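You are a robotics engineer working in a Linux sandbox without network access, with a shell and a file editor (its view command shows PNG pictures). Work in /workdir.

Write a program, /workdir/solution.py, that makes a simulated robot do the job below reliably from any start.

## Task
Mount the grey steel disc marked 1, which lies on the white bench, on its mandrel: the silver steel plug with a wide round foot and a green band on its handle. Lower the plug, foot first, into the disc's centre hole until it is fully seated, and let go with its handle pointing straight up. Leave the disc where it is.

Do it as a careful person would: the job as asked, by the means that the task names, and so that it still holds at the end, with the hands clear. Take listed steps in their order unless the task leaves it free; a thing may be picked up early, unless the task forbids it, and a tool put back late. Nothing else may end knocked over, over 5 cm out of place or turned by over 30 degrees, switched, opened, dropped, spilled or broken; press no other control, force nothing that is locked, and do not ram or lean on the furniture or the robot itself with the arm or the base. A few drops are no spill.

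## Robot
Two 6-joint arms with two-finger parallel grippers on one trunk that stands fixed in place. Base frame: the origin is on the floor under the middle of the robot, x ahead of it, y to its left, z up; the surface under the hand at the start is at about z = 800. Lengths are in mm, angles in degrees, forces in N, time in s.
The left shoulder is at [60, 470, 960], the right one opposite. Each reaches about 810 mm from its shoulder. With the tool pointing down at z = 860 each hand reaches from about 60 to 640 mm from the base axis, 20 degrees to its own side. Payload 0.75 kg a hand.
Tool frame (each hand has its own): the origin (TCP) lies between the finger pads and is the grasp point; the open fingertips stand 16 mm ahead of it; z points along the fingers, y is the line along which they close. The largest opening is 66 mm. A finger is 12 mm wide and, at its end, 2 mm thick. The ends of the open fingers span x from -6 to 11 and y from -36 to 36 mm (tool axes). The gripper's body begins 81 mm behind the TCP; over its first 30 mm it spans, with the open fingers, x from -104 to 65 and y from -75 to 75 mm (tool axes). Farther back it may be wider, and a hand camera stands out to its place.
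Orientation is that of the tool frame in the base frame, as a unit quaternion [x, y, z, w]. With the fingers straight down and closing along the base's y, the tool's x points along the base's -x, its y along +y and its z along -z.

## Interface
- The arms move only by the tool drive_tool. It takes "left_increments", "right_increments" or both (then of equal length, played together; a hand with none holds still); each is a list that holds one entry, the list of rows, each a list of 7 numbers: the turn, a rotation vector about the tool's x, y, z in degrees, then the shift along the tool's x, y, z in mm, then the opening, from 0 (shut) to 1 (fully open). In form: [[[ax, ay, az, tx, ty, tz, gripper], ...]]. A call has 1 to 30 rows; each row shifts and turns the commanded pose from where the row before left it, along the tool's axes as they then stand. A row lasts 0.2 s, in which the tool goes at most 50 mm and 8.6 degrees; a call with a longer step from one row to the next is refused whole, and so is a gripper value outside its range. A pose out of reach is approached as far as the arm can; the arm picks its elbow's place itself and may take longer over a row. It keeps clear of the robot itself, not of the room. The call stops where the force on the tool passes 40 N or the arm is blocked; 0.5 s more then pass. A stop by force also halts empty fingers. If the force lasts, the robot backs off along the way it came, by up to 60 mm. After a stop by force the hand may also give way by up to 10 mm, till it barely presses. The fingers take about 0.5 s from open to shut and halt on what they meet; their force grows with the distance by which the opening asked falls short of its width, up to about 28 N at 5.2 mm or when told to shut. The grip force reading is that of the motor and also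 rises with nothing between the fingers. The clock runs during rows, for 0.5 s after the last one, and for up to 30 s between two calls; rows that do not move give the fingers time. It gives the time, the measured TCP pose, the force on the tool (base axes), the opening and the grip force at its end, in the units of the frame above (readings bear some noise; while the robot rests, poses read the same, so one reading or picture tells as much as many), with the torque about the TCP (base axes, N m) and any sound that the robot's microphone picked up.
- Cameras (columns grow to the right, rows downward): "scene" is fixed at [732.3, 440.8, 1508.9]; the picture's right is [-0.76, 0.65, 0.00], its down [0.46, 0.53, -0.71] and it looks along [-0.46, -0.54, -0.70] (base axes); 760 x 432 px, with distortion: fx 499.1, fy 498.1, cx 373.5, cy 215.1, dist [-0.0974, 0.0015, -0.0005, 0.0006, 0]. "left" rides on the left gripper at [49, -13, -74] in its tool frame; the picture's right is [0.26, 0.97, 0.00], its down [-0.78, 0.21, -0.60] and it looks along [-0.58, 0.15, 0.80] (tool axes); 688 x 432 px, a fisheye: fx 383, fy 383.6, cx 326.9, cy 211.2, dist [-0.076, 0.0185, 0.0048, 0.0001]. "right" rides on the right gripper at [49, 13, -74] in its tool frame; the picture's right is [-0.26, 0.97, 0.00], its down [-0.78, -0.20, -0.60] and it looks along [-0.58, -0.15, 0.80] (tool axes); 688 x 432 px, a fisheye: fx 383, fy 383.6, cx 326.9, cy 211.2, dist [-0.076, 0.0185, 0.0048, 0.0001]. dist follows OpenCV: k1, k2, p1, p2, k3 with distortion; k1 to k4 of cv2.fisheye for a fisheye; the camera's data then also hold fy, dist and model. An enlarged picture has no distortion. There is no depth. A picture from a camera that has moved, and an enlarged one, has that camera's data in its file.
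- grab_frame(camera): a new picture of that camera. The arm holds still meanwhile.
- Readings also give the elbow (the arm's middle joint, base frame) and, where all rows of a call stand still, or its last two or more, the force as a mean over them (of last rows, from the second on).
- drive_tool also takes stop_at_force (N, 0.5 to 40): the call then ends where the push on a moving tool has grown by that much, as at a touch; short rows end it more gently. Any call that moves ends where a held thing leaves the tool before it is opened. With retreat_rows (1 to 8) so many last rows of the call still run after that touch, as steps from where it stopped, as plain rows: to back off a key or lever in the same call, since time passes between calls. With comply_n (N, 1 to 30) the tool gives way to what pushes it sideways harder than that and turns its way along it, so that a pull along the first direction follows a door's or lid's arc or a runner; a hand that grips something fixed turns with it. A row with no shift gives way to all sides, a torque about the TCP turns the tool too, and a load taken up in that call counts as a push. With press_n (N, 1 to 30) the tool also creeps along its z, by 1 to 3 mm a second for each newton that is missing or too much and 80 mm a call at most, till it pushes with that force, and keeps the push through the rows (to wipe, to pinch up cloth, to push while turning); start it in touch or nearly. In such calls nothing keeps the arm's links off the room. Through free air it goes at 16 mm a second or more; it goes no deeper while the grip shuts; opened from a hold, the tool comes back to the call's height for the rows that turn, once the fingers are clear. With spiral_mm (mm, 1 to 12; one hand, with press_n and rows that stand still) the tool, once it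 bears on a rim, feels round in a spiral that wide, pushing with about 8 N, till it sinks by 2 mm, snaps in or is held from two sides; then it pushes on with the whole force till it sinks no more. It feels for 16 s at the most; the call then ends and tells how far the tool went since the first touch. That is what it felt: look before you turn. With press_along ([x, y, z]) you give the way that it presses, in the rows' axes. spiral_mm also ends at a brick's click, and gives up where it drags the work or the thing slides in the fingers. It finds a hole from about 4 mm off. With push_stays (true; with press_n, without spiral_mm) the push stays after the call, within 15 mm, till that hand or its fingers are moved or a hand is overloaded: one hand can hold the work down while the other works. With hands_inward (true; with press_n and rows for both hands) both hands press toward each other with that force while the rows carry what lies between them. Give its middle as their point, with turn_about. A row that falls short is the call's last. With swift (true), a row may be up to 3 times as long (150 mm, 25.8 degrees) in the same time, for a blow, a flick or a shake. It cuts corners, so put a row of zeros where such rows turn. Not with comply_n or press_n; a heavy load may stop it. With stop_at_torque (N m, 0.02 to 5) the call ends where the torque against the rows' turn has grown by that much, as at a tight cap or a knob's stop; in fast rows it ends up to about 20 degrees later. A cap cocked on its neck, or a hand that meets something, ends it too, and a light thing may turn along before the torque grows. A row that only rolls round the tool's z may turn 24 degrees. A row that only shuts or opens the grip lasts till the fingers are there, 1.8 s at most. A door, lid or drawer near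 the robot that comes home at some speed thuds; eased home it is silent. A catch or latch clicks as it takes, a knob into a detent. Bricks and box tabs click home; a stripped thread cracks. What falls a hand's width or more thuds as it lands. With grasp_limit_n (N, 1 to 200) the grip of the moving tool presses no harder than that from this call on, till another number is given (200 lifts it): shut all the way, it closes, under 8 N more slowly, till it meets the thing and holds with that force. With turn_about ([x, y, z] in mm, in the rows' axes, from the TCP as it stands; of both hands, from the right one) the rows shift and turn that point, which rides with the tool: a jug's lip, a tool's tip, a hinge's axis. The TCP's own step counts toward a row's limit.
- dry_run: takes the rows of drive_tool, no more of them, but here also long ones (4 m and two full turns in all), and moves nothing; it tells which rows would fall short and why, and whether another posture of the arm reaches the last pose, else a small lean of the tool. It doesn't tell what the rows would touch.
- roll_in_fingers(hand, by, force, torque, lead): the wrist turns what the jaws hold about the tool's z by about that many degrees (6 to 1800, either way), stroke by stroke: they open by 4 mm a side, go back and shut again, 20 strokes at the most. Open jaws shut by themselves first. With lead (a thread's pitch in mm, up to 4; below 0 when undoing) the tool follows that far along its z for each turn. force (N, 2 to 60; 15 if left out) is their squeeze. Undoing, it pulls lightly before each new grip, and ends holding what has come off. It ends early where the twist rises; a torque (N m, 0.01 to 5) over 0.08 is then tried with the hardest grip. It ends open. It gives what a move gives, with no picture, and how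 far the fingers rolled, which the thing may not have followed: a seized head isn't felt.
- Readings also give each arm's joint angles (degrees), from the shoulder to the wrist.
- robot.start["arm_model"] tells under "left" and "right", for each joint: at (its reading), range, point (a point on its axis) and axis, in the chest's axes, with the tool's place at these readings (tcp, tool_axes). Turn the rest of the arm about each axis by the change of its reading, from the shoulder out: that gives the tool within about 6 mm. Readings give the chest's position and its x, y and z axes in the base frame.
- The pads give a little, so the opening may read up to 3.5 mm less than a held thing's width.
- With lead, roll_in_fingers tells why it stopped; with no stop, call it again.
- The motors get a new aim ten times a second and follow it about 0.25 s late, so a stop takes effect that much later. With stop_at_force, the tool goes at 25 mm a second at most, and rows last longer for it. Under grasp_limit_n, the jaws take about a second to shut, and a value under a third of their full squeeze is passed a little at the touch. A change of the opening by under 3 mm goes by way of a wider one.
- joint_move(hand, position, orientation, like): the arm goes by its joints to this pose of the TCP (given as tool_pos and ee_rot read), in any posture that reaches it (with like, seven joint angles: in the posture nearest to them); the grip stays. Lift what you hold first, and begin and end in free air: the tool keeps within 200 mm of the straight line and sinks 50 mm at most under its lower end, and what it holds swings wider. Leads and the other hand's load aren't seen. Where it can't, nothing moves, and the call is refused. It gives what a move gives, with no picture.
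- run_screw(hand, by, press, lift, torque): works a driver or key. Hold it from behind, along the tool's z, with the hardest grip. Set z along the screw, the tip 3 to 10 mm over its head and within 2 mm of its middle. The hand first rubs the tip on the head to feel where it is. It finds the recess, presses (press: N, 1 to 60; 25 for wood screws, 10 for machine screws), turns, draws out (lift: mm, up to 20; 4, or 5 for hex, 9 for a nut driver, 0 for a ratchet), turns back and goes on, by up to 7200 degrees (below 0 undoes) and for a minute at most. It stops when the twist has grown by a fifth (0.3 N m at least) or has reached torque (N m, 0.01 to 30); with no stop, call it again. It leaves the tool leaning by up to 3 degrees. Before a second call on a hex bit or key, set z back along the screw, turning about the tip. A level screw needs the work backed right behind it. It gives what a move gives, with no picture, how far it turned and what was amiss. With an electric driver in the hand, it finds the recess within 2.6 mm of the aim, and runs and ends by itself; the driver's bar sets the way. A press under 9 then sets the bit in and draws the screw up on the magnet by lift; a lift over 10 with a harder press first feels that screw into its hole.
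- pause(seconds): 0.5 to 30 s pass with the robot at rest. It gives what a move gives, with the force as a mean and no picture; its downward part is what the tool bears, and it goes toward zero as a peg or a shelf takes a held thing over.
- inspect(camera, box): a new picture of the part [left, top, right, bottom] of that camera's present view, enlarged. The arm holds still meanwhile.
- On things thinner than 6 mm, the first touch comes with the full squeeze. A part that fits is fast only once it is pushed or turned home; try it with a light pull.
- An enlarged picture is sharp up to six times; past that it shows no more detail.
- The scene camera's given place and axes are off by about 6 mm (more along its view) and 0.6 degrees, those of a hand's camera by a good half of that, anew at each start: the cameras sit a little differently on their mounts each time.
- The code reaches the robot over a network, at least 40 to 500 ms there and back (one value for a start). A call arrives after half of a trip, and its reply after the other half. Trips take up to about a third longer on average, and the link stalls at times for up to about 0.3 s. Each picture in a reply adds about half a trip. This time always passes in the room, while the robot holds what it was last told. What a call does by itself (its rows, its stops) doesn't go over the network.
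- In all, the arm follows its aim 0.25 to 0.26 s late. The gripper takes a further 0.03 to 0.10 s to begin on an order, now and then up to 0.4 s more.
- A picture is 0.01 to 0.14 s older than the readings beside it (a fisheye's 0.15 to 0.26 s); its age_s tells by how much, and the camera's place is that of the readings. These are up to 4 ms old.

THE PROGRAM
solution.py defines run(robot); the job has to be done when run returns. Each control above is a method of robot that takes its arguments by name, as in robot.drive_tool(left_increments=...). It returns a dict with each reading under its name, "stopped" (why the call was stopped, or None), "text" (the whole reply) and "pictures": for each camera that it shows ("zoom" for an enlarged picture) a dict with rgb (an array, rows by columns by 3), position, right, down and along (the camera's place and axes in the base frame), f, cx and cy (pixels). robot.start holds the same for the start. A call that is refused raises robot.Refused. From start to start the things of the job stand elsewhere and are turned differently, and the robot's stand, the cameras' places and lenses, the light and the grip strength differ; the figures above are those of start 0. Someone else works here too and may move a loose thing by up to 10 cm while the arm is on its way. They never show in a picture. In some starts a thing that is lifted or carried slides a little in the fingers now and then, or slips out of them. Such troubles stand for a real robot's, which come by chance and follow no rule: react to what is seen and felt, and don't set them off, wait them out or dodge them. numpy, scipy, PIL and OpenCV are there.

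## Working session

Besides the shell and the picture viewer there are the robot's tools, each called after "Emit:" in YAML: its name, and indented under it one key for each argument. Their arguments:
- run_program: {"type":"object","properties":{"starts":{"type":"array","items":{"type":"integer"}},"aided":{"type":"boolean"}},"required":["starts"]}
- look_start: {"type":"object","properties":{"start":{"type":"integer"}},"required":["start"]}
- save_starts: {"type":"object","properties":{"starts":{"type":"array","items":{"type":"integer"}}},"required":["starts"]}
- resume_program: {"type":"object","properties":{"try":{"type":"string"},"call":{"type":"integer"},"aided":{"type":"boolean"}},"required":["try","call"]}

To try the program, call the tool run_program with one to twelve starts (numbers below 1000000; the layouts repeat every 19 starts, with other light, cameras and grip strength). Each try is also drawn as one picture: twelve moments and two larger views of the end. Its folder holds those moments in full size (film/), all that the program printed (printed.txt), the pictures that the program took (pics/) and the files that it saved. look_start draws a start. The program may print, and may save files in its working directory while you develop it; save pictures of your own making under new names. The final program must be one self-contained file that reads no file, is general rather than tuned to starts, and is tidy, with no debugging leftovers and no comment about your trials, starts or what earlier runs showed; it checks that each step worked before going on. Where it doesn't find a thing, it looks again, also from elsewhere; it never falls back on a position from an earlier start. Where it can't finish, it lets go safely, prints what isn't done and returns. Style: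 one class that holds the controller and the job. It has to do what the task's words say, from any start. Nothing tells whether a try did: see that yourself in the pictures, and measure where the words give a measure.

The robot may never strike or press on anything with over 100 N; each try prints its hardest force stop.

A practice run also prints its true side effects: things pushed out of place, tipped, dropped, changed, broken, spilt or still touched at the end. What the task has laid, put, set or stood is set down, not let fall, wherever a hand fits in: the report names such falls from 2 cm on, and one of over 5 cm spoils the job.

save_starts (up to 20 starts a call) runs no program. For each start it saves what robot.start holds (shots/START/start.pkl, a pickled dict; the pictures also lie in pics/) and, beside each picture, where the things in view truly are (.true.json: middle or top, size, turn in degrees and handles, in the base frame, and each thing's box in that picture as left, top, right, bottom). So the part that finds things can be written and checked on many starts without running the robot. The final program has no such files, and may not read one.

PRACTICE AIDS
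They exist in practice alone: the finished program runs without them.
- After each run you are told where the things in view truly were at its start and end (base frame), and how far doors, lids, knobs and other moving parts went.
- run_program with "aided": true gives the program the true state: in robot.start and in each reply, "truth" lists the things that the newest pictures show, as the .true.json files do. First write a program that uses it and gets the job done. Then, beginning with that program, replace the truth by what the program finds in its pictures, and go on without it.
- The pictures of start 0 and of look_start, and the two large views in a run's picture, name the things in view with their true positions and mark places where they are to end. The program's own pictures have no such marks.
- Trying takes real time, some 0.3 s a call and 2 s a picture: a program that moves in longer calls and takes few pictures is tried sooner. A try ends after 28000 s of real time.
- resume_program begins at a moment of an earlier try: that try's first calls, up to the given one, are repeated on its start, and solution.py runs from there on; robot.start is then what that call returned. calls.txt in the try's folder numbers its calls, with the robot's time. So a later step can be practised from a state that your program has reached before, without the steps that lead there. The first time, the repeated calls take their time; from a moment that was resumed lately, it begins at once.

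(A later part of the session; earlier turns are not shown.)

```bash
cd /workdir/dev; cat job.py tail.py
```

```text
    def shows_mark(self, view, disc):
        """How well the best match on the disc's face agrees with the figure 1, from 0 to 1."""
        face, usable = self.polar(view, disc, np.arange(90, 60, -0.4), 1180)
        face, usable = (np.hstack([part, part[:, :60]]) for part in (face.mean(2), usable))
        figure = np.zeros((56, 48), np.float32)
        for stroke in (((25, 11), (25, 44)), ((24, 11), (13, 18)), ((12, 44), (36, 44))):
            cv2.line(figure, *stroke, 1.0, 5)
        match = cv2.matchTemplate(face, cv2.GaussianBlur(figure, (0, 0), 1.8), cv2.TM_CCOEFF_NORMED)
        whole = cv2.matchTemplate(np.float32(usable), np.ones_like(figure), cv2.TM_CCORR) > figure.size - 1
        return float(np.max(np.nan_to_num(match) * whole))

    def is_grey(self, view, disc):
        face, usable = self.polar(view, disc, np.arange(45.0, 80, 5), 90)
        colour = np.median(face[usable], axis=0) if usable.any() else np.array([1.0, 0, 0])
        return colour.min() > 0.72 * colour.max()

    # ---------------------------------------------------------------- looking

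    def view_of(self, camera, picture):
        position = np.array(picture["position"])
        axes = np.column_stack([picture["right"], picture["down"], picture["along"]])
        if camera == "scene":
            return self.make_view(picture, position, axes)
        (read, read_axes), (tcp, tool) = self.read_pose(camera), self.pose(camera)
        half = self.now[camera + "_width"] / 2
        finger = np.array([[x, half + y, z] for xs, ys, z in (((-8, 13), (6, 8), 18), ((-22, 24), (8, 44), -38))
                           for x in xs for y in ys])
        fingers = [tcp + (finger * [1, side, 1]) @ tool.T for side in (-1, 1)]
        return self.make_view(picture, tcp + tool @ read_axes.T @ (position - read),
                              tool @ read_axes.T @ axes, fingers)

    def look(self, camera):
        return self.view_of(camera, self.call("grab_frame", camera=camera)["pictures"][camera])

    def enlarge(self, camera, box):
        height, width = self.robot.start["pictures"][camera]["rgb"].shape[:2]
        left, top = (int(np.clip(value, 0, most - 40)) for value, most in zip(box[:2], (width, height)))
        box = [left, top, int(np.clip(box[2], left + 40, width)), int(np.clip(box[3], top + 40, height))]
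        return self.view_of(camera, self.call("inspect", camera=camera, box=box)["pictures"]["zoom"])

    def enlarge_around(self, camera, view, point, radius):
        middle = self.project(view, point)
        half = radius * view["f"] / np.linalg.norm(point - view["position"])
        return self.enlarge(camera, [*(middle - half), *(middle + half)])

    def level(self, hand, pose, height):
        """Corrects the hand's readings by a thing seen at this pose that stands upright at that height."""
        position, axes = self.pose(hand)
        swing = self.swing(pose[1], self.UP)
        base = position + swing @ (pose[0] - position)
        self.twist[hand] = self.read_pose(hand)[1].T @ swing @ axes
        self.rise[hand] += height - base[2]
        return np.array([base[0], base[1], height]), self.UP

    def in_work_area(self, point):
        return (all(low <= value <= high for value, (low, high) in zip(point, self.WORK_AREA))
                and -50 < point[2] - self.BENCH_Z < 170)

    def plug_in(self, view, near=None, above=0.0):
        """The plug's pose in a view, or None. A pose like the given one is tried first."""
        def outline(base, axis, eye):
            return self.plug_outline(base, axis, eye, above)

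        patches, fits = self.green_patches(view), []
        if near and patches:
            fits.append(self.fit(view, outline, near, 4, (6, 6, 4), self.BAND_MIDDLE / 2))
        for axes, blur in ((self.cone(near[1] if near else self.UP, 11, 1.2), 1), (self.cone(self.UP, 112, 3.5), 2.5)):
            fits += [self.plug_at_patch(view, outline, rays, axes, blur) for rays in patches[:4]]
            fits = [(pose, hits, share) for pose, hits, share in fits
                    if hits >= 60 and share >= 0.5 and self.in_work_area(pose[0])]
            if fits and max(fits, key=self.merit)[2] >= 0.7:
                break
        if not fits:
            return None
        best = max(fits, key=self.merit)[0]
        return self.fit_in_depth(view, outline, best, 1.5, (2, 2, 4), (0, -4, 4), self.BAND_MIDDLE / 2)[0]

    def discs_in(self, view, xs, ys, spread, plug=None):
        """The poses of the grey discs in a view whose middles lie within these bounds."""
        def outline(base, axis, eye):
            return self.disc_outline(base, axis, eye, plug)

        fits = [self.fit_in_depth(view, outline, (place, self.UP), 9, spread, (0, -9, 9, -18, 18))
                for place in self.rings(view, xs, ys, self.BENCH_Z)]
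        return [pose for pose, hits, share in sorted(fits, key=self.merit, reverse=True)
                if hits >= 45 and share >= (0.7 if plug else 0.55) and self.is_grey(view, pose)]

    def search_views(self):
        """Pictures of the bench from one place after another."""
        yield "scene", self.look("scene")
        for hand in self.HANDS:
            if self.pose(hand)[0][2] > self.TRAVEL_Z - 30:
                yield hand, self.look(hand)
        if self.holder:
            self.set_down()
        for hand in self.HANDS:
            self.park(hand)
        yield "scene", self.look("scene")
        for x, y, z in ((300, 60, 1080), (290, 250, 1080), (400, 130, 1020), (210, 130, 1050), (340, 420, 1080)):
            for hand in self.HANDS:
                place = np.array([x, y * np.sign(self.arms[hand]["shoulder"][1]), z])
                self.travel(hand, place, np.diag([-1.0, 1.0, -1.0]))
                yield hand, self.look(hand)

    def find_disc(self):
        """Looks for the grey disc that is marked 1."""
        for camera, view in self.search_views():
            spread = self.SCENE_SPREAD if camera == "scene" else self.HAND_SPREAD
            for disc in self.discs_in(view, *self.WORK_AREA, spread):
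                if self.reaching_tilt(self.nearer_hand(disc[0]), disc[0]) is None:
                    continue
                close = self.enlarge_around(camera, view, disc[0], 1.15 * self.DISC_RADIUS)
                disc = self.fit(close, self.disc_outline, disc, 6, spread)[0]
                if self.shows_mark(close, disc) > 0.72:
                    if camera != "scene":
                        disc = self.level(camera, disc, self.BENCH_Z)
                    self.disc = np.array([*disc[0][:2], self.BENCH_Z])
                    return
        raise RuntimeError("the disc marked 1 is not to be seen")

    def find_plug(self):
        """Looks for the plug, however it stands or lies."""
        for camera, view in self.search_views():
            plug = self.plug_in(view) if camera != "scene" else None
            for rays in self.green_patches(view):
                sight = self.unit(rays.mean(0))
                place = view["position"] + sight * (self.BENCH_Z + 60 - view["position"][2]) / min(sight[2], -0.01)
                if plug is None and self.in_work_area(place):
                    plug = self.plug_in(self.enlarge_around(camera, view, place, 125))
            if plug is not None:
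                self.plug = plug
                return
        raise RuntimeError("the plug is not to be seen")

    def look_close(self, hand):
        """An enlarged picture of what lies at and ahead of the fingers."""
        return self.enlarge(hand, [90, 0, 570, 330])

    def lean(self, plug):
        return self.angle(plug[1], self.UP)

    def from_hole(self, point):
        return np.linalg.norm((point - self.disc)[..., :2], axis=-1)

    def is_off_disc(self, base):
        return self.from_hole(base) > self.DISC_RADIUS + self.FOOT[2] + 5

    def is_in_hole(self, plug):
        return (self.from_hole(plug[0]) < self.DISC_RADIUS / 2 and self.lean(plug) < 9
                and plug[0][2] < self.disc[2] + self.DISC_HEIGHT - 3)

    def see_free(self, hand, may_hide=False):
        """The free plug's pose by the hand's camera. A plug standing on the bench levels the hand's readings."""
        before, self.plug = self.plug, None
        plug = self.plug_in(self.look_close(hand), before) or self.plug_in(self.look(hand))
        if plug and self.lean(plug) < 12 and self.is_off_disc(plug[0]):
            plug = self.level(hand, plug, self.BENCH_Z)
        there = plug and np.linalg.norm((plug[0] - before[0])[:2]) < 45 and self.angle(plug[1], before[1]) < 20
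        self.plug = before if may_hide and not there else plug
        if not there and not may_hide:
            raise RuntimeError("the plug is not where it was")
        return self.plug

    def held_plug(self):
        """The pose of the plug in the fingers, from how it was last seen to sit in them."""
        position, axes = self.pose(self.holder)
        return position + axes @ self.hold[0], axes @ self.hold[1]

    def take_hold(self, hand, plug):
        position, axes = self.pose(hand)
        self.holder, self.hold, self.plug = hand, ((plug[0] - position) @ axes, plug[1] @ axes), None

    def holds_plug(self, hand):
        return self.opening[hand] == 0 and 17 < self.now[hand + "_width"] < 30

    def see_held(self, above=0.0):
        """Measures how the plug sits in the fingers and returns the picture, or None if it is not made out."""
        hand = self.holder
        if not self.holds_plug(hand):
            raise RuntimeError("the plug has left the fingers")
        for look in (self.look_close, self.look):
            view = look(hand)
            plug = self.plug_in(view, self.held_plug(), above)
            if plug and np.linalg.norm(np.cross(self.pose(hand)[0] - plug[0], plug[1])) < 25:
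                self.take_hold(hand, plug)
                return view
        return None

    def disc_again(self, view, spread, plug=None):
        """The pose of the disc in a view, at or near the place where it was last seen, or None."""
        discs = self.discs_in(view, *((value - 130, value + 130) for value in self.disc[:2]), spread, plug)
        return discs[0] if discs else None

    def see_over_hole(self, tilt_spread):
        """The held plug's pose, measured against the disc, which also levels the hand's readings."""
        hand, spread = self.holder, (20, 8, tilt_spread)
        view = self.see_held(above=self.DISC_HEIGHT + 1)
        if view is None:
            raise RuntimeError("the plug is not to be seen in the fingers")
        plug = self.held_plug()
        disc = self.disc_again(view, spread, plug) or self.disc_again(self.look(hand), spread, plug)
        if disc:
            self.disc = self.level(hand, disc, self.BENCH_Z)[0]
        elif not self.is_in_hole(plug):
            self.disc = None
            raise RuntimeError("the disc is not under the plug")
        return self.held_plug()

    # ---------------------------------------------------------------- handling the plug

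    def close_on(self, hand, plug, force=200):
        self.grip(hand, 0.0, force)
        self.plug = None
        if not self.holds_plug(hand):
            raise RuntimeError("the fingers missed the handle")
        self.take_hold(hand, plug)
        self.borne = 0.0

    def pick(self, hand, tilt, height):
        """Grips the standing or leaning plug by its handle at this height."""
        base, swing = self.plug[0], self.swing(self.UP, self.plug[1])
        place = base + swing @ (150 * self.UP - (75 + 1.6 * tilt) * self.bearing(hand, base))
        self.travel(hand, np.array([*place[:2], self.TRAVEL_Z]), swing @ self.leaning(hand, base, tilt))
        for back in (85, 0, 0, 0):
            base, axis = self.see_free(hand)
            if back and height == self.LIFTING_GRIP:
                tilt = max(tilt, self.lifting_tilt(hand, base))
            axes = self.swing(self.UP, axis) @ self.leaning(hand, base, tilt)
            place = base + height * axis - back * axes[:, 2]
            position, tool = self.pose(hand)
            if not back and np.linalg.norm(place - position) < 3 and abs(self.angle(tool[:, 1], axis) - 90) < 2:
                break
            self.move(hand, place, axes, 120 if back else 70)
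        self.close_on(hand, self.plug)

    def raising_grip(self, hand, plug):
        """The easiest grip for standing the plug up: its strain, the way that it goes, and the tool's axes."""
        base, axis = plug
        hinge = self.unit(np.cross(axis, self.UP))
        edge = -self.FOOT[2] * np.cross(hinge, axis)
        way = np.array([edge + self.rotation(turn * hinge) @ (self.RAISING_GRIP * axis - edge)
                        for turn in np.linspace(0, self.lean(plug), 6)])
        side = hinge if hinge @ np.cross(self.UP, self.bearing(hand, base)) > 0 else -hinge
        upright, grips = np.column_stack([np.cross(side, -self.UP), side, -self.UP]), []
        for roll in (0, -10, 10, -18, 18):
            for tilt in (0, -10, 10, -20, 20, -28, 28):
                axes = self.rotation(roll * axis) @ self.rotation(tilt * side) @ upright
                points = base + way @ self.rotation(roll * axis).T - 4 * axes[:, 2]
                stretch = max(self.EASY_STRETCH, *(self.stretch(hand, point, axes) for point in points))
                strain = stretch + 10 * max(stretch - self.MOST_STRETCH, 0) + abs(tilt) / 3000 + abs(roll) / 100
                grips.append((strain, points, axes))
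        return min(grips, key=lambda grip: grip[0])

    def stand_up(self):
        """Takes the fallen plug near its top and swings it up about the edge of its foot, in a light grip."""
        hand = min(self.HANDS, key=lambda hand: self.raising_grip(hand, self.plug)[0])
        strain, way, axes = self.raising_grip(hand, self.plug)
        if strain > 1.5:
            self.plug = None
            raise RuntimeError("the plug lies out of reach")
        place = way[0] + 70 * axes[:, 0] - 40 * self.bearing(hand, way[0])
        self.travel(hand, np.array([*place[:2], self.TRAVEL_Z - 20]), axes)
        for back in (65, 36, 30, 0):
            # From close by, the foot may hide the handle; and the fingers keep off the disc.
            _, way, axes = self.raising_grip(hand, self.see_free(hand, may_hide=back < 65))
            away = axes[:, 1] * (axes[:, 1] @ self.unit((way[0] - self.disc) * [1, 1, 0]))
            aside = np.clip(self.DISC_RADIUS + 42 - self.from_hole(way[0]), 0, 18) * away
            self.move(hand, way[0] + aside - back * axes[:, 2], axes, 70, touching=not back)
        self.close_on(hand, self.plug, force=10)
        self.holder = None
        for point in way[1:] + np.linspace(1, 0, 6)[1:, None] * (self.pose(hand)[0] - way[0]):
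            self.move(hand, point, axes, 50, touching=True)
        self.grip(hand, 1.0)
        self.withdraw(hand)

    def bring(self, base, speed, touching=False, within=None):
        """Moves the held plug, upright, to have its base there; returns how far off it came to rest."""
        hand = self.holder
        (position, axes), plug = self.pose(hand), self.held_plug()
        turn = self.swing(plug[1], self.UP)
        if np.linalg.norm((base - plug[0])[:2]) > 20:
            turn = self.swing(self.bearing(hand, plug[0]), self.bearing(hand, base)) @ turn
        goal = base + turn @ (position - plug[0]), turn @ axes
        if within:
            self.settle(hand, *goal, speed, within)
        else:
            self.move(hand, *goal, speed, touching)
        return self.held_plug()[0] - base

    def held_tilt(self):
        """How far the tool leans outward when the plug in it is upright."""
        base, axis = self.held_plug()
        fingers = self.swing(axis, self.UP) @ self.pose(self.holder)[1][:, 2]
        return np.degrees(np.arctan2(fingers @ self.bearing(self.holder, base), -fingers[2]))

    def carry(self, place):
        """Carries the plug to above a place, no higher than it takes to clear the disc."""
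        hand = self.holder
        passes = self.from_hole(np.linspace(self.held_plug()[0], place, 25)).min()
        height = self.BENCH_Z + 13 + self.DISC_HEIGHT * (passes < self.DISC_RADIUS + self.LEAST_ROOM - 3)
        for _ in range(8):
            base, self.borne = self.held_plug()[0], 1.0
            way = (place - base) * [1, 1, 0]
            if np.linalg.norm(way) < 12:
                break
            if base[2] > height - 7:
                leg = way / np.ceil(np.linalg.norm(way) / 150)
                self.bring(np.array([*(base + leg)[:2], height]), 60)
            elif not self.is_off_disc(base) and not self.can_lift(hand, self.held_tilt() - 12, base):
                # It stands on the disc too far out to be lifted, and is first drawn inward over it.
                self.borne = 0.5
                self.bring(base - 25 * self.bearing(hand, base), 30, touching=True)
            elif self.bring(np.array([*base[:2], height]), 40, within=4)[2] < -7:
                self.lifting_radius = self.radius(hand, base) - self.RADIUS_PER_DEGREE * self.held_tilt() - 15
                raise RuntimeError("the arm does not lift the plug this far out")
            self.see_held()
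            if self.hold[0] @ self.hold[1] < -self.RAISING_GRIP and self.is_off_disc(self.held_plug()[0]):
                self.set_down()
                raise RuntimeError("the plug has slid in the fingers")

    def slide(self, place):
        """Slides the standing plug over the bench and round the disc, where it is too far out to be lifted."""
        self.borne = 0.3
        for _ in range(8):
            base = self.held_plug()[0]
            way = (place - base) * [1, 1, 0]
            if np.linalg.norm(way) < 10:
                break
            goal = base + way / np.ceil(np.linalg.norm(way) / 85)
            away = (goal - self.disc) * [1, 1, 0]
            room = min(self.DISC_RADIUS + self.AMPLE_ROOM, self.from_hole(place))
            self.bring(self.disc + self.unit(away) * max(np.linalg.norm(away), room), 50, touching=True)
            self.see_held()

    def let_go(self):
        hand, self.plug = self.holder, self.held_plug()
        self.grip(hand, 1.0)
        self.holder = None
        self.withdraw(hand)

    def set_down(self):
        """Lowers the plug until what is under it bears it, and lets go."""
        base = self.held_plug()[0]
        for height in self.BENCH_Z - np.array([12, 22, 32]):
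            if self.bring(np.array([*base[:2], height]), 25, touching=True)[2] > 7:
                return self.let_go()
        self.bring(base, 50)
        raise RuntimeError("nothing bears the plug here")

    def free_place(self, hand, start):
        """A free place on the bench where this hand can stand the plug for the hand that seats it."""
        cell, view = 5.0, self.bench_view
        gx, gy = np.meshgrid(*(np.arange(low, high, cell) for low, high in self.WORK_AREA))
        bench = np.dstack([gx, gy, np.full_like(gx, self.BENCH_Z)])
        pixels = self.project(view, bench)
        grey = self.sample(view["image"], pixels).mean(2) * self.sample(view["usable"], pixels)
        white = np.percentile(grey[np.abs(self.from_hole(bench) - self.DISC_RADIUS - 40) < 15], 70)
        free = np.uint8(grey > 0.7 * white)
        hidden = self.behind_plug(bench, view["position"], start, self.UP, 14)
        free = np.where(hidden, *(cv2.morphologyEx(free, cv2.MORPH_CLOSE, np.ones((n, n))) for n in (17, 3)))
        room = np.minimum(cell * cv2.distanceTransform(free, cv2.DIST_L2, 5), self.from_hole(bench) - self.DISC_RADIUS)
        beyond = self.radius(self.nearer_hand(self.disc), bench) - self.lifting_radius
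        cost = (np.maximum(beyond, 25) + 3 * np.maximum(beyond, 50) + 0.5 * np.maximum(self.radius(hand, bench), 570)
                - 2 * np.minimum(room, self.AMPLE_ROOM) - 20 * np.minimum(room, self.LEAST_ROOM)
                + 0.05 * np.linalg.norm((bench - start)[..., :2], axis=2))
        return bench[np.unravel_index(cost.argmin(), cost.shape)]

    # ---------------------------------------------------------------- the job

    def take(self):
        """Grips the standing plug: with the hand that seats it if that can lift it, else with the nearer."""
        seater, base = self.nearer_hand(self.disc), self.plug[0]
        if not self.can_lift(seater, self.EASY_TILT, base) and self.is_off_disc(base):
            for hand in self.HANDS:
                self.park(hand)
            self.bench_view, hand = self.look("scene"), self.nearer_hand(base)
            place = self.free_place(hand, base)
            if self.radius(seater, base) > self.radius(seater, place) + 18:
                tilts = [self.reaching_tilt(hand, point) for point in (base, place)]
                if None in tilts:
                    self.plug = None
                    raise RuntimeError("the plug is out of reach")
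                if self.can_lift(hand, self.EASY_TILT, base, place):
                    return self.pick(hand, self.lifting_tilt(hand, base, place), self.LIFTING_GRIP)
                return self.pick(hand, max(tilts), self.SLIDING_GRIP)
        return self.pick(seater, self.lifting_tilt(seater, base, self.disc), self.LIFTING_GRIP)

    def hand_over(self):
        """Stands the held plug where the hand that seats it can lift it. One in the hole is left there."""
        if self.is_in_hole(self.held_plug()):
            return self.let_go()
        hand, base = self.holder, self.held_plug()[0]
        disc = self.disc_again(self.look("scene"), self.SCENE_SPREAD)
        if disc and self.from_hole(disc[0]) > 20:
            self.disc = np.array([*disc[0][:2], self.BENCH_Z])
        place = self.free_place(hand, base)
        if self.is_off_disc(base) and not self.can_lift(hand, min(self.held_tilt(), self.MOST_TILT), base, place):
            self.slide(place)
        else:
            self.carry(place)
        self.set_down()

    def ease_in(self, stalls):
        """Pushes the foot on into the hole. One that leans or has caught is first rocked past upright.

        The hand only shifts, for the plug swivels between the fingers.
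        """
        hand, plug = self.holder, self.held_plug()
        position, axes = self.pose(hand)
        upright = plug[0] + self.swing(plug[1], self.UP) @ (position - plug[0])
        inward, lean = -self.bearing(hand, plug[0]), self.lean(plug)
        if lean > 1.2 or stalls or not self.is_in_hole(plug):
            way = self.unit((upright - position) * [1, 1, 0] + 0.7 * inward)
            self.move(hand, upright + min(3 + lean + 1.5 * stalls, 9) * way - 5 * self.UP, axes, 10, touching=True)
        self.move(hand, np.array([*(upright + inward)[:2], self.pose(hand)[0][2] - 11]), axes, 15, touching=True)

    def seat(self):
        """Lowers the held plug into the hole, checking it by sight, and lets go once it is at the bottom."""
        plug = self.held_plug()
        if self.from_hole(plug[0]) > 20 and not self.is_in_hole(plug):
            self.carry(self.disc)
        self.borne, lowest, stalls, misses = 1.0, np.inf, 0, 0
        for look in range(30):
            plug = self.see_over_hole(0.1 if look else 2.0)
            base, mouth = plug[0], self.disc + self.DISC_HEIGHT * self.UP
            inward = np.interp(self.radius(self.holder, mouth), self.AIM_RADII, self.AIM_INWARD)
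            aim = mouth - (inward + (0, 0.5, -0.5)[misses % 3]) * self.bearing(self.holder, mouth)
            height, off, lean = base[2] - mouth[2], np.linalg.norm((base - aim)[:2]), self.lean(plug)
            stalls, lowest = stalls + 1 if height > lowest - 1.2 else 0, min(height, lowest)
            if self.is_in_hole(plug):
                left = height + self.DISC_HEIGHT
                if left < 1.5 or stalls >= (2 if left < 4 else 5):
                    return self.let_go()
                self.ease_in(stalls)
                continue
            if height < 2 and self.from_hole(base) < 2.2 and lean < 3.5 and stalls < 2:
                self.ease_in(stalls)
                continue
            lowest = np.inf
            if height < 2:
                misses += 1
                self.bring(np.array([*base[:2], mouth[2] + 8]), 20, touching=True)
            elif self.held_tilt() > self.MOST_TILT + 10:
                return self.hand_over()
            elif height < 9 and off < 1.25 and lean < 1.5:
                self.bring(aim - 8 * self.UP, 15, touching=True)
            else:
                self.bring(aim + (5 if off < 20 else 12) * self.UP, 30, within=1.2)
        raise RuntimeError("the plug does not go into the hole")

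    def is_seated(self):
        """Looks, with the hand clear, whether the plug stands upright at the bottom of the hole."""
        hand = self.nearer_hand(self.disc)
        place = self.disc - 130 * self.bearing(hand, self.disc)
        self.travel(hand, np.array([*place[:2], self.TRAVEL_Z - 20]), self.leaning(hand, self.disc, 15))
        view = self.look_close(hand)
        self.plug, plug = None, self.plug_in(view, above=self.DISC_HEIGHT + 1)
        disc = plug and self.disc_again(view, self.HAND_SPREAD, plug)
        if disc is None:
            raise RuntimeError("the plug and the disc are not to be seen together")
        self.plug = plug = self.plug_in(view, disc, self.DISC_HEIGHT + 1) or plug
        height, lean = (plug[0] - disc[0]) @ disc[1], self.angle(plug[1], disc[1])
        off = np.linalg.norm(np.cross(plug[0] - disc[0], disc[1]))
        print(f"The foot is {height:.1f} mm above the bottom, {off:.1f} mm off centre, leaning {lean:.1f} degrees.")
        return height < 2.5 and off < 4 and lean < 3.5

    def clear_empty_hands(self):
        """Takes a hand that has shut on nothing away from the work and opens it."""
        if self.holder and not self.holds_plug(self.holder):
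            self.holder = None
        for hand in self.HANDS:
            if hand != self.holder and self.opening[hand] < 1:
                if self.now[hand + "_width"] < 5:
                    self.withdraw(hand)
                self.grip(hand, 1.0)
                self.withdraw(hand)

    def step(self, stuck):
        """Does the next thing that the state of the work calls for; True once the job is done."""
        self.clear_empty_hands()
        if self.disc is None:
            self.find_disc()
        if self.holder is None:
            if self.plug is None:
                self.find_plug()
            if self.from_hole(self.plug[0]) < 30 and self.lean(self.plug) < 12 and self.is_seated():
                return True
            if self.lean(self.plug) > 45:
                self.stand_up()
                return False
            self.take()
        elif stuck:
            self.hand_over()
            return False
        hand, base, tilt = self.holder, self.held_plug()[0], self.held_tilt()
        lifts = not self.is_off_disc(base) or self.can_lift(hand, tilt + 8, base)
        suits = hand == self.nearer_hand(self.disc) and 10 < tilt < self.MOST_TILT + 4 and lifts
        if suits or self.is_in_hole(self.held_plug()):
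            self.seat()
        else:
            self.hand_over()
        return False

    def leave(self):
        """Stands a plug that is still held on the bench and takes both hands clear."""
        for attempt in range(3):
            try:
                self.clear_empty_hands()
                if self.holder and attempt == 0 and self.disc is not None:
                    self.hand_over()
                if self.holder:
                    self.set_down()
                for hand in self.HANDS:
                    self.park(hand)
                return
            except RuntimeError as trouble:
                print(f"Trouble while clearing away: {trouble}.")

    def run(self):
        done, troubles = False, 0
        for _ in range(24):
            try:
                done, troubles = self.step(stuck=troubles >= 2), 0
            except RuntimeError as trouble:
                troubles += 1
                print(f"Trouble: {trouble}.")
            if done or troubles >= 8:
                break
        self.leave()
        print("Done: the plug is seated in the disc marked 1." if done
              else "Not done: the plug is not seated in the disc marked 1.")


def run(robot):
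    MandrelJob(robot).run()
```

```bash
cd /workdir/dev; cat ed.py; cat debug.py; cat brief.py; cat exp6.py; cat ../runs/025_start206/printed.txt; cat ../runs/025_start206/dbg.txt | head -120
```

```text
import os
os.chdir('/workdir/dev')
def sub(f,a,b):
    s=open(f).read(); assert s.count(a)==1,(f,a,s.count(a)); open(f,'w').write(s.replace(a,b))
def block(f,start,end,new):
    s=open(f).read(); i=s.index(start); k=s.index(end,i) if end else len(s); open(f,'w').write(s[:i]+new+s[k:])


import pickle, time
np.set_printoptions(precision=1, suppress=True, linewidth=200)
_out=open('dbg.txt','w'); _print=print
def print(*a):
    _print(*a,file=_out,flush=True)
    if str(a[0])[:1] not in ' ' or 'STOP' in str(a[0]): _print(*[(round(x,1) if isinstance(x,float) else x) for x in a][:3] if str(a[0]).startswith(('PICK','STANDUP')) else a)
class Dev(MandrelJob):
    log=[]; moves=[]; n=0; t=0; truth={}; ncall=0
    def call(self, control, **k):
        prev={a:b for a,b in self.now.items() if a.startswith(self.HANDS)}
        r=super().call(control, **k); self.ncall+=1
        self.t=r.get('t') or self.t
        self.log.append((control,k,r,prev))
        if 'truth' in r: self.truth={t['name']:t for t in r['truth']}
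        if r.get('stopped'): print('   STOP',control,r['stopped'][:90],[r.get(h+'_ft_force') for h in self.HANDS],self.tr())
        if 'out of reach' in r.get('text','') : print('SHORT',[l for l in r['text'].splitlines() if 'out of reach' in l])
        return r
    def tr(self):
        return ' '.join(f"{n[:4]}={self.truth[n]['centre']}/{self.truth[n]['tilt']}" for n in ('bore plug','steel disc') if n in self.truth)
    def move(self,hand,position,axes,speed=180.0,touching=False):
        q0=self.read_joints(hand); p0=self.pose(hand)[0]
        e=super().move(hand,position,axes,speed,touching)
        q1=self.read_joints(hand); qc=self.inverse(hand,*(self.command[hand] or self.read_pose(hand)),q1)
        er=Rotation.from_matrix(self.pose(hand)[1]@axes.T).as_rotvec(degrees=True)
        print(f' c{self.ncall} t={self.t} mv {hand[0]} {position} d={np.linalg.norm(position-p0):.0f} err {e} {er} lead {qc-q1} q3,5={q1[2]:.0f},{q1[4]:.0f} F{self.now[hand+"_ft_force"]} w{self.now[hand+"_width"]}', 'T' if touching else '')
        return e
    def free_place(self,*a):
        p=super().free_place(*a); print('   PLACE',a,p,[round(self.radius(h,p)) for h in self.HANDS]); return p
    def seat(self): print('SEAT'); super().seat()
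    def hand_over(self): print('HANDOVER'); super().hand_over()
    def stand_up(self): print('STANDUP',self.plug); super().stand_up()
    def dots(self,view,out,col):
        im=view.setdefault('dbg',view['rgb'][...,::-1].copy())
        if 'id' not in view:
            self.n+=1; view['id']=f'v{self.n:02d}_c{self.ncall}.jpg'
            im[cv2.morphologyEx(view['usable'],cv2.MORPH_GRADIENT,np.ones((2,2)))>0]=(255,128,0)
        if out is not None:
            u,n,s=self.trace(view,*out)
            for x in u[s]: cv2.circle(im,tuple(np.round(x*8).astype(int)),7,col,-1,cv2.LINE_AA,3)
        cv2.imwrite(view['id'],im); return view['id']
    def fit(self,*a,**k):
        r=super().fit(*a,**k); self.fits.append(r); return r
    fits=[]
    def q(self,pose):
        for p,h,s in self.fits:
            if p is pose: return f'{h}/{s:.2f}'
    def plug_in(self,view,*a,**k):
        self.fits=[]; t=time.process_time(); p=super().plug_in(view,*a,**k)
        name=self.dots(view,p and self.plug_outline(*p,view['position']),(0,0,255))
        print('   plug',name,p and (p[0],np.degrees(p[1][:2]),self.q(p)),self.tr(),f'cpu {time.process_time()-t:.1f}', '' if p else sorted([(h,round(s,2)) for _,h,s in self.fits])[-2:]); return p
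    def discs_in(self,view,xs,ys,spread,plug=None):
        self.fits=[]; ds=super().discs_in(view,xs,ys,spread,plug)
        name=self.dots(view,None,0)
        for d in ds: self.dots(view,self.disc_outline(*d,view['position'],plug),(0,255,255))
        print('   disc',name,[(d[0],np.degrees(d[1][:2]),self.q(d)) for d in ds],'' if ds else [(h,round(s,2)) for _,h,s in self.fits])
        if ds and plug: print('      REL',plug[0]-ds[0][0]-((plug[0]-ds[0][0])@ds[0][1])*(ds[0][1]-self.UP),np.degrees(plug[1]-ds[0][1])[:2])
        return ds
    def shows_mark(self,v,d):
        m=super().shows_mark(v,d); print('   mark',round(m,2)); return m
    def see_held(self,*a,**k):
        v=super().see_held(*a,**k); print('      hold',self.hold[0],np.degrees(self.hold[1][:2])); return v
    def pick(self,hand,tilt,*a):
        print('PICK',hand,tilt,a,self.plug); return super().pick(hand,tilt,*a)
    def grip(self,hand,o,*a,**k):
        super().grip(hand,o,*a,**k); print(f' c{self.ncall} grip',hand,o,self.now[hand+'_width'],self.now[hand+'_finger_force'],self.pose(hand)[0],'twist',Rotation.from_matrix(self.twist[hand]).as_rotvec(degrees=True),round(self.rise[hand],1))
def run(robot):
    job=Dev(robot)
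    try: job.run()
    finally: pickle.dump((robot.start,job.log,job.moves),open('log.pkl','wb'))
import sys,re,numpy as np
for run in sys.argv[1:]:
    L=open(f'/workdir/runs/{run}/dbg.txt').read().splitlines()
    F=[(np.linalg.norm(eval(m.group(1))),l.split()[0]) for l in L for m in [re.search(r'F(\[[^\]]*\])',l)] if m]
    print('==',run,'maxF',[(round(a),b) for a,b in sorted(F)[-3:]])
    s=''
    for l in L:
        if l.startswith('      REL'): s+=' '+re.sub(r'\s+',' ',l[9:]).replace('[ ','[').replace('] [','|')
        elif ' mv ' in l: s+=' T' if l.endswith('T') else ' .'
        elif ' grip ' in l: s+=' G'+l.split()[3]
        elif l[:1]!=' ': s+='\n  '+l[:40]
    print(s)

class Exp(Dev):
    toppled=False
    def seat(self):
        if self.toppled: return super().seat()
        self.toppled=True
        rng=np.random.default_rng(int(abs(self.robot.start['left_tool_pos'][0])*10)+SEED)
        hand=self.holder; on=rng.integers(2) if ON is None else ON
        phi=rng.uniform(0,360); d=np.array([np.cos(np.radians(phi)),np.sin(np.radians(phi)),0])
        base=self.held_plug()[0]
        if d[0]<-0.2 and (not on): d[0]*=-1
        print('TOPPLE',on,d)
        if on:
            self.carry(self.disc-[rng.uniform(0,60),rng.uniform(-60,60),0])
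        self.set_down(); base=self.plug[0]
        axes=self.leaning(hand,base,10)
        self.opening[hand]=0.0
        p=base-45*d; self.move(hand,np.array([*p[:2],980]),axes)
        self.move(hand,p+108*self.UP,axes,80)
        self.move(hand,base+60*d+98*self.UP,axes,60,True)
        self.withdraw(hand); self.grip(hand,1.0); self.plug=None
        self.call('pause',seconds=3)
        raise RuntimeError('toppled')
Dev=Exp
SEED=0; ON=None
PICK right 42.0
HANDOVER
   STOP drive_tool stopped in row 4 (right hand): the force on the tool passed its limit at 40 N (the reading [[2.0, 1.4, 1.7], [-2.4, -2.9, -1.8]] bore=[530.0, -120.0, 859.0]/1 stee=[864.0, -239.0, 828.0]/0
Trouble: stopped in row 4 (right hand): the force on the tool passed its limit at 40 N (the readings are from after the stop); the commanded pose is now the measured one.
HANDOVER
   STOP drive_tool stopped in row 4 (right hand): the force on the tool passed its limit at 40 N (the reading [[2.3, 0.8, 1.8], [1.3, 0.2, -2.1]] bore=[527.0, -122.0, 858.0]/1 stee=[864.0, -239.0, 828.0]/0
Trouble: stopped in row 4 (right hand): the force on the tool passed its limit at 40 N (the readings are from after the stop); the commanded pose is now the measured one.
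HANDOVER
PICK left 42.0
SEAT
The foot is 0.5 mm above the bottom, 0.5 mm off centre, leaning 0.3 degrees.
Done: the plug is seated in the disc marked 1.
   disc v01_c1.jpg [(array([519.8, 113.7, 800. ]), array([-0.3,  0.3]), '243/0.87')] 
   mark 0.97
   plug v02_c4.jpg (array([ 526.8, -127.4,  801. ]), array([-0.2,  0.4]), '169/0.90') bore=[530.0, -115.0, 857.0]/0 stee=[523.0, 125.0, 809.0]/0 cpu 0.1 
 c6 t=6.1 mv l [ 300.   390.1 1069.9] d=299 err [-1.2  0.9 -1. ] [ 0.3  0.3 -0.1] lead [-0.1 -1.1 -0.1  0.1 -0.3 -0.2] q3,5=109,92 F[11.1, -3.7, 6.7] w66.1 
 c8 t=10.2 mv r [ 299.8 -389.9 1069.9] d=346 err [-1.4  0.   2.3] [ 0.1 -0.1 -0. ] lead [ 0.1  0.2 -0.6 -0.2 -0.3  0.2] q3,5=108,92 F[-9.0, -3.2, -6.3] w66.1 
   PLACE ('right', array([ 526.8, -127.4,  801. ])) [355.  15. 800.] [542, 568]
PICK right 42.0 (62.0,) (array([ 526.8, -127.4,  801. ]), array([-0.,  0.,  1.]))
 c10 t=13.8 mv r [ 411.7 -210.5  980. ] d=231 err [-1.3  0.6  0.5] [-0.   0.   0.9] lead [ 0.1  0.2 -0.1 -0.6 -0.3  0.8] q3,5=121,22 F[-0.1, 1.0, 6.8] w66.1 
   plug v03_c11.jpg (array([ 528.3, -126. ,  792.4]), array([ 3. , -1.5]), '168/0.91') bore=[530.0, -115.0, 857.0]/0 stee=[523.0, 125.0, 809.0]/0 cpu 0.1 
 c12 t=16.9 mv r [ 491.8 -163.8  925.2] d=110 err [-0.1  0.  -2.4] [-0.1  0.  -2.9] lead [-0.1 -0.2 -1.  -0.4  0.1  0.7] q3,5=105,18 F[-11.9, -8.1, 1.1] w66.1 
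   plug v04_c13.jpg (array([ 535.6, -129.1,  800. ]), array([0. , 0.2]), '157/0.86') bore=[530.0, -115.0, 857.0]/0 stee=[864.0, -239.0, 828.0]/0 cpu 0.2 
 c14 t=20.2 mv r [ 535.7 -128.6  862. ] d=83 err [ 0.7 -0.5 -0.8] [-0.2 -0.4 -2.8] lead [ 0.1 -0.2 -1.   0.6  0.2 -0.4] q3,5=93,14 F[-12.1, -9.1, 3.7] w66.1 
   plug v05_c15.jpg (array([ 534.4, -127.6,  800.2]), array([-0.1,  0.1]), '163/0.90') bore=[530.0, -115.0, 857.0]/0 stee=[864.0, -239.0, 828.0]/0 cpu 0.1 
 c16 grip right 0.0 23.4 32.8 [ 535.4 -126.4  861.3] twist [ 2.  -1.6 -1.8] 2.9
HANDOVER
   disc v06_c17.jpg [(array([519.8, 113.6, 800. ]), array([-0.3,  0.4]), '245/0.88')] 
   PLACE ('right', array([ 534.3, -127.5,  800. ])) [355.  15. 800.] [542, 568]
 c18 t=25.2 mv r [ 535.4 -126.4  874.3] d=13 err [-0.4 -1.  -9.4] [-0.5  0.7 -0.3] lead [ 0.2 -5.4 -1.1 -0.6 -0.3  0.8] q3,5=92,16 F[10.9, 7.3, -23.1] w23.4 
   STOP drive_tool stopped in row 4 (right hand): the force on the tool passed its limit at 40 N (the reading [[2.0, 1.4, 1.7], [-2.4, -2.9, -1.8]] bore=[530.0, -120.0, 859.0]/1 stee=[864.0, -239.0, 828.0]/0
Trouble: stopped in row 4 (right hand): the force on the tool passed its limit at 40 N (the readings are from after the stop); the commanded pose is now the measured one.
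HANDOVER
   disc v07_c20.jpg [(array([519.8, 113.6, 799.9]), array([-0.3,  0.4]), '244/0.87')] 
   PLACE ('right', array([ 531.1, -130.5,  802. ])) [355.  15. 800.] [542, 568]
   STOP drive_tool stopped in row 4 (right hand): the force on the tool passed its limit at 40 N (the reading [[2.3, 0.8, 1.8], [1.3, 0.2, -2.1]] bore=[527.0, -122.0, 858.0]/1 stee=[864.0, -239.0, 828.0]/0
Trouble: stopped in row 4 (right hand): the force on the tool passed its limit at 40 N (the readings are from after the stop); the commanded pose is now the measured one.
HANDOVER
   disc v08_c23.jpg [(array([519.8, 113.6, 800. ]), array([-0.3,  0.4]), '243/0.87')] 
   PLACE ('right', array([ 528.2, -133.3,  801.2])) [355.  15. 800.] [542, 568]
 c25 t=32.9 mv r [ 529.4 -132.2  874.3] d=12 err [-0.2  1.4  7.7] [ 0.7 -0.3 -0.1] lead [-0.  -4.1 -0.3 -0.8 -0.8  0.7] q3,5=94,16 F[15.3, 12.7, -16.3] w23.4 
 c26 t=34.2 mv r [ 529.4 -132.2  874.3] d=8 err [-0.5  0.7  0.9] [0.2 0.1 0. ] lead [-0.  -1.  -0.7 -0.6 -0.7  0.6] q3,5=94,16 F[-9.0, -5.6, -1.7] w23.4 
   plug v09_c27.jpg (array([ 530.1, -134.2,  813.9]), array([-0.6, -0.6]), '153/0.90') bore=[526.0, -123.0, 871.0]/1 stee=[864.0, -239.0, 828.0]/0 cpu 0.1 
      hold [41.4 -3.2 45.2] [-37.8   0. ]
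 c28 t=38.4 mv r [441.3 -56.4 874.3] d=115 err [-0.9 -0.8  1.1] [-0.1 -0.1  0. ] lead [ 0.1 -4.  -0.5  0.4 -0.5 -0.6] q3,5=98,15 F[8.2, 7.1, -16.5] w23.4 
   plug v10_c29.jpg (array([441.5, -60.8, 814.3]), array([-0. ,  0.1]), '153/0.90') bore=[436.0, -49.0, 872.0]/0 stee=[523.0, 125.0, 809.0]/0 cpu 0.1 
      hold [41.6 -3.2 44.9] [-37.8  -0. ]
 c30 t=42.5 mv r [353.2  18.2 874.2] d=115 err [ 0.8 -0.2  0.3] [ 0.3 -0.1 -0.3] lead [ 0.1 -1.  -1.3  0.9  0.1 -0.8] q3,5=96,15 F[-8.5, -16.4, -4.4] w23.4 
   plug v11_c31.jpg (array([356.1,  15.4, 812.9]), array([-0.1, -0.3]), '156/0.92') bore=[348.0, 26.0, 871.0]/0 stee=[523.0, 125.0, 809.0]/0 cpu 0.1 
      hold [41.6 -3.2 45.4] [-37.8  -0.1]
 c32 t=45.7 mv r [354.1  18.4 849.6] d=25 err [ 0.2  2.9 11.4] [ 1.  -0.6  0.8] lead [-0.   0.  -0.3 -1.1 -0.6  1.3] q3,5=97,12 F[-6.3, -10.5, 8.5] w23.4 T
 c33 grip right 1.0 66.0 0.0 [355.5  21.6 858.4] twist [ 2.  -1.6 -1.8] 2.9
 c34 t=50.8 mv r [355.5  21.6 980. ] d=122 err [0.5 1.4 0.6] [ 0.4 -0.  -0.2] lead [-0.  -2.6 -0.9  0.   0.3 -0.1] q3,5=88,30 F[0.6, 2.4, -9.0] w66.0 
PICK left 42.0 (62.0,) (array([357. ,  19.5, 799.4]), array([-0., -0.,  1.]))
 c35 t=54.4 mv r [ 299.8 -389.9 1069.9] d=426 err [ 1.7  0.5 -2.1] [0.2 0.2 0.4] lead [ 0.1 -1.6 -0.9 -0.3  0.4  0.3] q3,5=108,92 F[4.2, 2.3, -6.8] w66.0 
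 c36 t=58.0 mv l [277.1 135.6 980. ] d=272 err [-0.6  1.3 -1.8] [ 0.1  0.5 -1.3] lead [ 0.3 -0.2 -0.3 -1.  -0.4  0.8] q3,5=129,22 F[0.2, 0.8, 6.6] w66.1 
   plug v12_c37.jpg (array([347.7,  33.5, 797.8]), array([-1. , -1.4]), '155/0.84') bore=[348.0, 30.0, 857.0]/0 stee=[523.0, 125.0, 809.0]/0 cpu 0.3 
 c38 t=61.0 mv l [313.6  77.  925.2] d=89 err [-1.6  0.1 -2.9] [ 0.3  0.5 -1.7] lead [ 0.1 -0.4 -0.9 -0.4 -0.5 -0.1] q3,5=120,13 F[-5.0, 11.7, 1.7] w66.1 
   plug v13_c39.jpg (array([344.2,  29.4, 799.2]), array([0. , 0.2]), '157/0.86') bore=[348.0, 30.0, 857.0]/0 stee=[523.0, 125.0, 809.0]/0 cpu 0.3 
 c40 t=64.5 mv l [344.3  29.8 862. ] d=84 err [-0.8  1.  -2.9] [ 0.2  0.6 -1.2] lead [-0.2 -0.6 -0.9  0.4 -0.5 -0.7] q3,5=110,6 F[-6.4, 11.5, 4.8] w66.1 
   plug v14_c41.jpg (array([344.2,  30.1, 800.4]), array([0.1, 0.3]), '159/0.88') bore=[348.0, 30.0, 857.0]/0 stee=[523.0, 125.0, 809.0]/0 cpu 0.2 
 c42 t=66.4 mv l [344.3  30.4 862. ] d=3 err [-1.6  0.  -3.5] [ 0.1  0.7 -1.3] lead [-0.  -2.7 -0.2 -3.  -0.3  2.5] q3,5=110,6 F[7.7, -14.9, -5.4] w66.1 
   plug v15_c43.jpg (array([344.3,  30.3, 799.8]), array([ 0., -0.]), '160/0.88') bore=[348.0, 30.0, 857.0]/0 stee=[523.0, 125.0, 809.0]/0 cpu 0.2 
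 c44 t=68.4 mv l [344.3  30.2 862. ] d=4 err [-0.9  0.1 -1.4] [-0.1  0.7 -1. ] lead [ 0.  -2.6 -0.8 -1.9 -0.4  1.4] q3,5=110,6 F[-0.3, 2.1, -7.7] w66.1 
 c45 grip left 0.0 23.4 32.6 [343.3  30.  861.1] twist [ 0.9 -0.3 -0.8] 1.6
SEAT
 c46 t=72.9 mv l [343.3  30.  892.1] d=31 err [-0.9  0.5 -0.3] [0.  0.3 0.1] lead [ 0.3 -4.  -1.2 -1.8 -0.6  1.9] q3,5=109,11 F[1.8, -1.0, -19.7] w23.4 
   plug v16_c47.jpg (array([342.5,  30.5, 830.7]), array([0.5, 0. ]), '151/0.84') bore=[346.0, 30.0, 888.0]/1 stee=[523.0, 125.0, 809.0]/0 cpu 0.2 
      hold [40.4  1.  45.8] [-38.1  -0.4]
 c48 t=76.9 mv l [430.1  71.9 892.1] d=97 err [-0.4  1.5 -1.2] [ 0.2  0.1 -0.4] lead [-0.  -1.4 -1.4 -0.9 -0.4  0.8] q3,5=104,13 F[-11.1, 12.1, -4.6] w23.4 
   plug v17_c49.jpg (array([430. ,  73.6, 830. ]), array([-0. , -0.2]), '155/0.86') bore=[434.0, 74.0, 888.0]/0 stee=[523.0, 125.0, 809.0]/0 cpu 0.2 
      hold [40.3  0.7 45.7] [-38.1  -0.5]
 c50 t=80.9 mv l [518.6 113.5 891.9] d=98 err [-0.4  0.5 -1.1] [-0.4  0.   0.5] lead [ 0.  -1.5 -1.8 -0.5  0.2  0.5] q3,5=94,17 F[-14.5, 11.5, -5.4] w23.4 
   plug v18_c51.jpg (array([518.5, 114.1, 829.8]), array([-0. ,  0.2]), '145/0.81') bore=[522.0, 115.0, 888.0]/1 stee=[523.0, 125.0, 809.0]/0 cpu 0.2 
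      hold [40.6  1.2 45.6] [-38.2  -0.7]
   plug v19_c52.jpg (array([518.6, 114.1, 829.8]), array([0. , 0.2]), '125/0.81') bore=[523.0, 115.0, 888.0]/1 stee=[523.0, 125.0, 809.0]/0 cpu 0.2 
      hold [40.5  1.2 45.6] [-38.2  -0.7]
   disc v19_c52.jpg [(array([520.6, 124.5, 799.2]), array([ 0. , -0.2]), '109/0.93')] 
      REL [ -2.  -10.3  30.6] [0.  0.4]
 c53 t=84.5 mv l [518.8 125.  884. ] d=13 err [-0.9  0.  -1. ] [-0.   0.4  0.5] lead [ 0.1 -4.5 -0.5 -1.5 -0.8  1.4] q3,5=96,15 F[16.5, -14.2, -12.2] w23.4 
 c54 t=85.8 mv l [518.8 125.  884. ] d=1 err [ 0.3 -0.6  0.4] [-0.3 -0.2  0.6] lead [ 0.3 -2.9 -1.2 -1.  -0.2  1.2] q3,5=96,15 F[7.3, -3.7, -7.4] w23.4 
   plug v20_c55.jpg (array([519.8, 124.3, 823.4]), array([-0.2,  0.4]), '122/0.79') bore=[523.0, 126.0, 880.0]/0 stee=[523.0, 125.0, 809.0]/0 cpu 0.2 
      hold [40.5  1.2 45.7] [-38.2  -0.5]
   disc v20_c55.jpg [(array([520.4, 123.7, 799.8]), array([-0.,  0.]), '102/0.91')] 
      REL [-0.6  0.6 23.5] [-0.2  0.4]
 c56 t=89.1 mv l [518.5 124.4 871.1] d=14 err [-0.5 -0.3  0.8] [ 0.2 -0.3 -0.3] lead [ 0.2 -1.3 -0.6  0.2 -0.5 -0.2] q3,5=96,13 F[1.1, 1.9, 1.4] w23.4 T
   plug v21_c57.jpg (array([519.7, 123.6, 810.7]), array([-1. ,  0.7]), '122/0.79') bore=[522.0, 126.0, 867.0]/1 stee=[523.0, 125.0, 809.0]/0 cpu 0.2 
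      hold [39.6  0.9 46.7] [-37.3  -0.3]
   disc v21_c57.jpg [(array([520.7, 123.4, 800.2]), array([-0., -0.]), '57/0.93')] 
      REL [-1.   0.1 10.5] [-1.   0.7]
 c58 t=92.2 mv l [522.3 120.7 866.7] d=7 err [-1.1  1.3  2.8] [-0.   0.  -0.2] lead [ 0.2 -0.9 -2.  -0.7 -0.7  0.7] q3,5=95,13 F[-26.5, 19.8, 3.1] w23.4 T
 c59 t=94.6 mv l [518.2 123.9 858.5] d=12 err [ 3.1 -2.  10.7] [-1.1 -0.6  0.2] lead [ 0.4 -0.7 -0.  -1.3 -0.7  1. ] q3,5=96,11 F[2.5, -1.0, 9.4] w23.4 T
   plug v22_c60.jpg (array([519.7, 123.2, 808.1]), array([ 2. , -1.3]), '120/0.77') bore=[525.0, 124.0, 865.0]/3 stee=[523.0, 125.0, 809.0]/0 cpu 0.2 
      hold [43.2  0.8 43.2] [-40.8  -0.5]
   disc v22_c60.jpg [(array([520.8, 122.8, 799.7]), array([-0., -0.]), '55/0.95')] 
      REL [-1.1  0.4  8.4] [ 2.  -1.3]
 c61 t=98.0 mv l [514.7 126.4 864.6] d=9 err [ 3.1 -1.9  6.1] [-0.5 -0.6  0.1] lead [ 0.3 -4.2  0.1 -1.1 -0.6  1.3] q3,5=98,10 F[23.1, -18.0, -15.1] w23.3 T
 c62 t=100.4 mv l [518.4 123.9 859.6] d=11 err [ 0.6 -1.1  2.2] [ 0.1 -0.6 -0.4] lead [ 0.2 -1.3 -1.5 -0.9 -0.4  1.3] q3,5=98,9 F[-15.5, 12.2, -1.4] w23.3 T
   plug v23_c63.jpg (array([519.6, 123.1, 800.9]), array([-0.1,  0.1]), '122/0.79') bore=[523.0, 125.0, 858.0]/0 stee=[523.0, 125.0, 809.0]/0 cpu 0.2 
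      hold [41.7  0.9 44.4] [-39.3  -0.2]
   disc v23_c63.jpg [(array([520.5, 122.9, 800.4]), array([-0., -0.]), '45/0.94')] 
      REL [-0.9  0.2  0.6] [-0.1  0.1]
 c64 grip left 1.0 66.3 0.1 [521.9 120.  865.7] twist [ 1.1 -0.5 -0.9] 2.4
 c65 t=105.8 mv l [521.9 120.  980. ] d=114 err [ 0.7 -1.4  1.2] [-0.4 -0.  -0. ] lead [ 0.3 -2.9 -1.1 -0.8  0.   0.5] q3,5=89,27 F[0.0, 0.7, -9.7] w66.3 
 c66 t=108.4 mv l [416.7 201.1 960. ] d=136 err [-0.6  0.7 -2.6] [0.2 0.3 0.2] lead [ 0.3 -2.4 -0.4 -0.   0.   0. ] q3,5=98,57 F[10.5, -8.2, -2.2] w66.3 
   plug v24_c67.jpg (array([522.7, 125.6, 803. ]), array([-0.1, -0.3]), '135/0.85') bore=[523.0, 125.0, 857.0]/0 stee=[523.0, 125.0, 809.0]/0 cpu 0.1 
   disc v24_c67.jpg [(array([523.1, 125.4, 802.5]), array([-0.4, -0.1]), '151/0.95')] 
      REL [-0.4  0.3  0.5] [ 0.2 -0.2]
   plug v24_c67.jpg (array([522.7, 125.6, 803. ]), array([-0.1, -0.3]), '135/0.85') bore=[523.0, 125.0, 857.0]/0 stee=[523.0, 125.0, 809.0]/0 cpu 0.2 
The foot is 0.5 mm above the bottom, 0.5 mm off centre, leaning 0.3 degrees.
 c68 t=112.1 mv l [ 300.   390.1 1069.9] d=248 err [ 1.  -0.4 -0.5] [ 0.3  0.1 -0.3] lead [-0.2 -1.8 -0.1  0.1  0.  -0.1] q3,5=109,91 F[10.2, -4.6, 3.3] w66.3 
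Done: the plug is seated in the disc marked 1.
```

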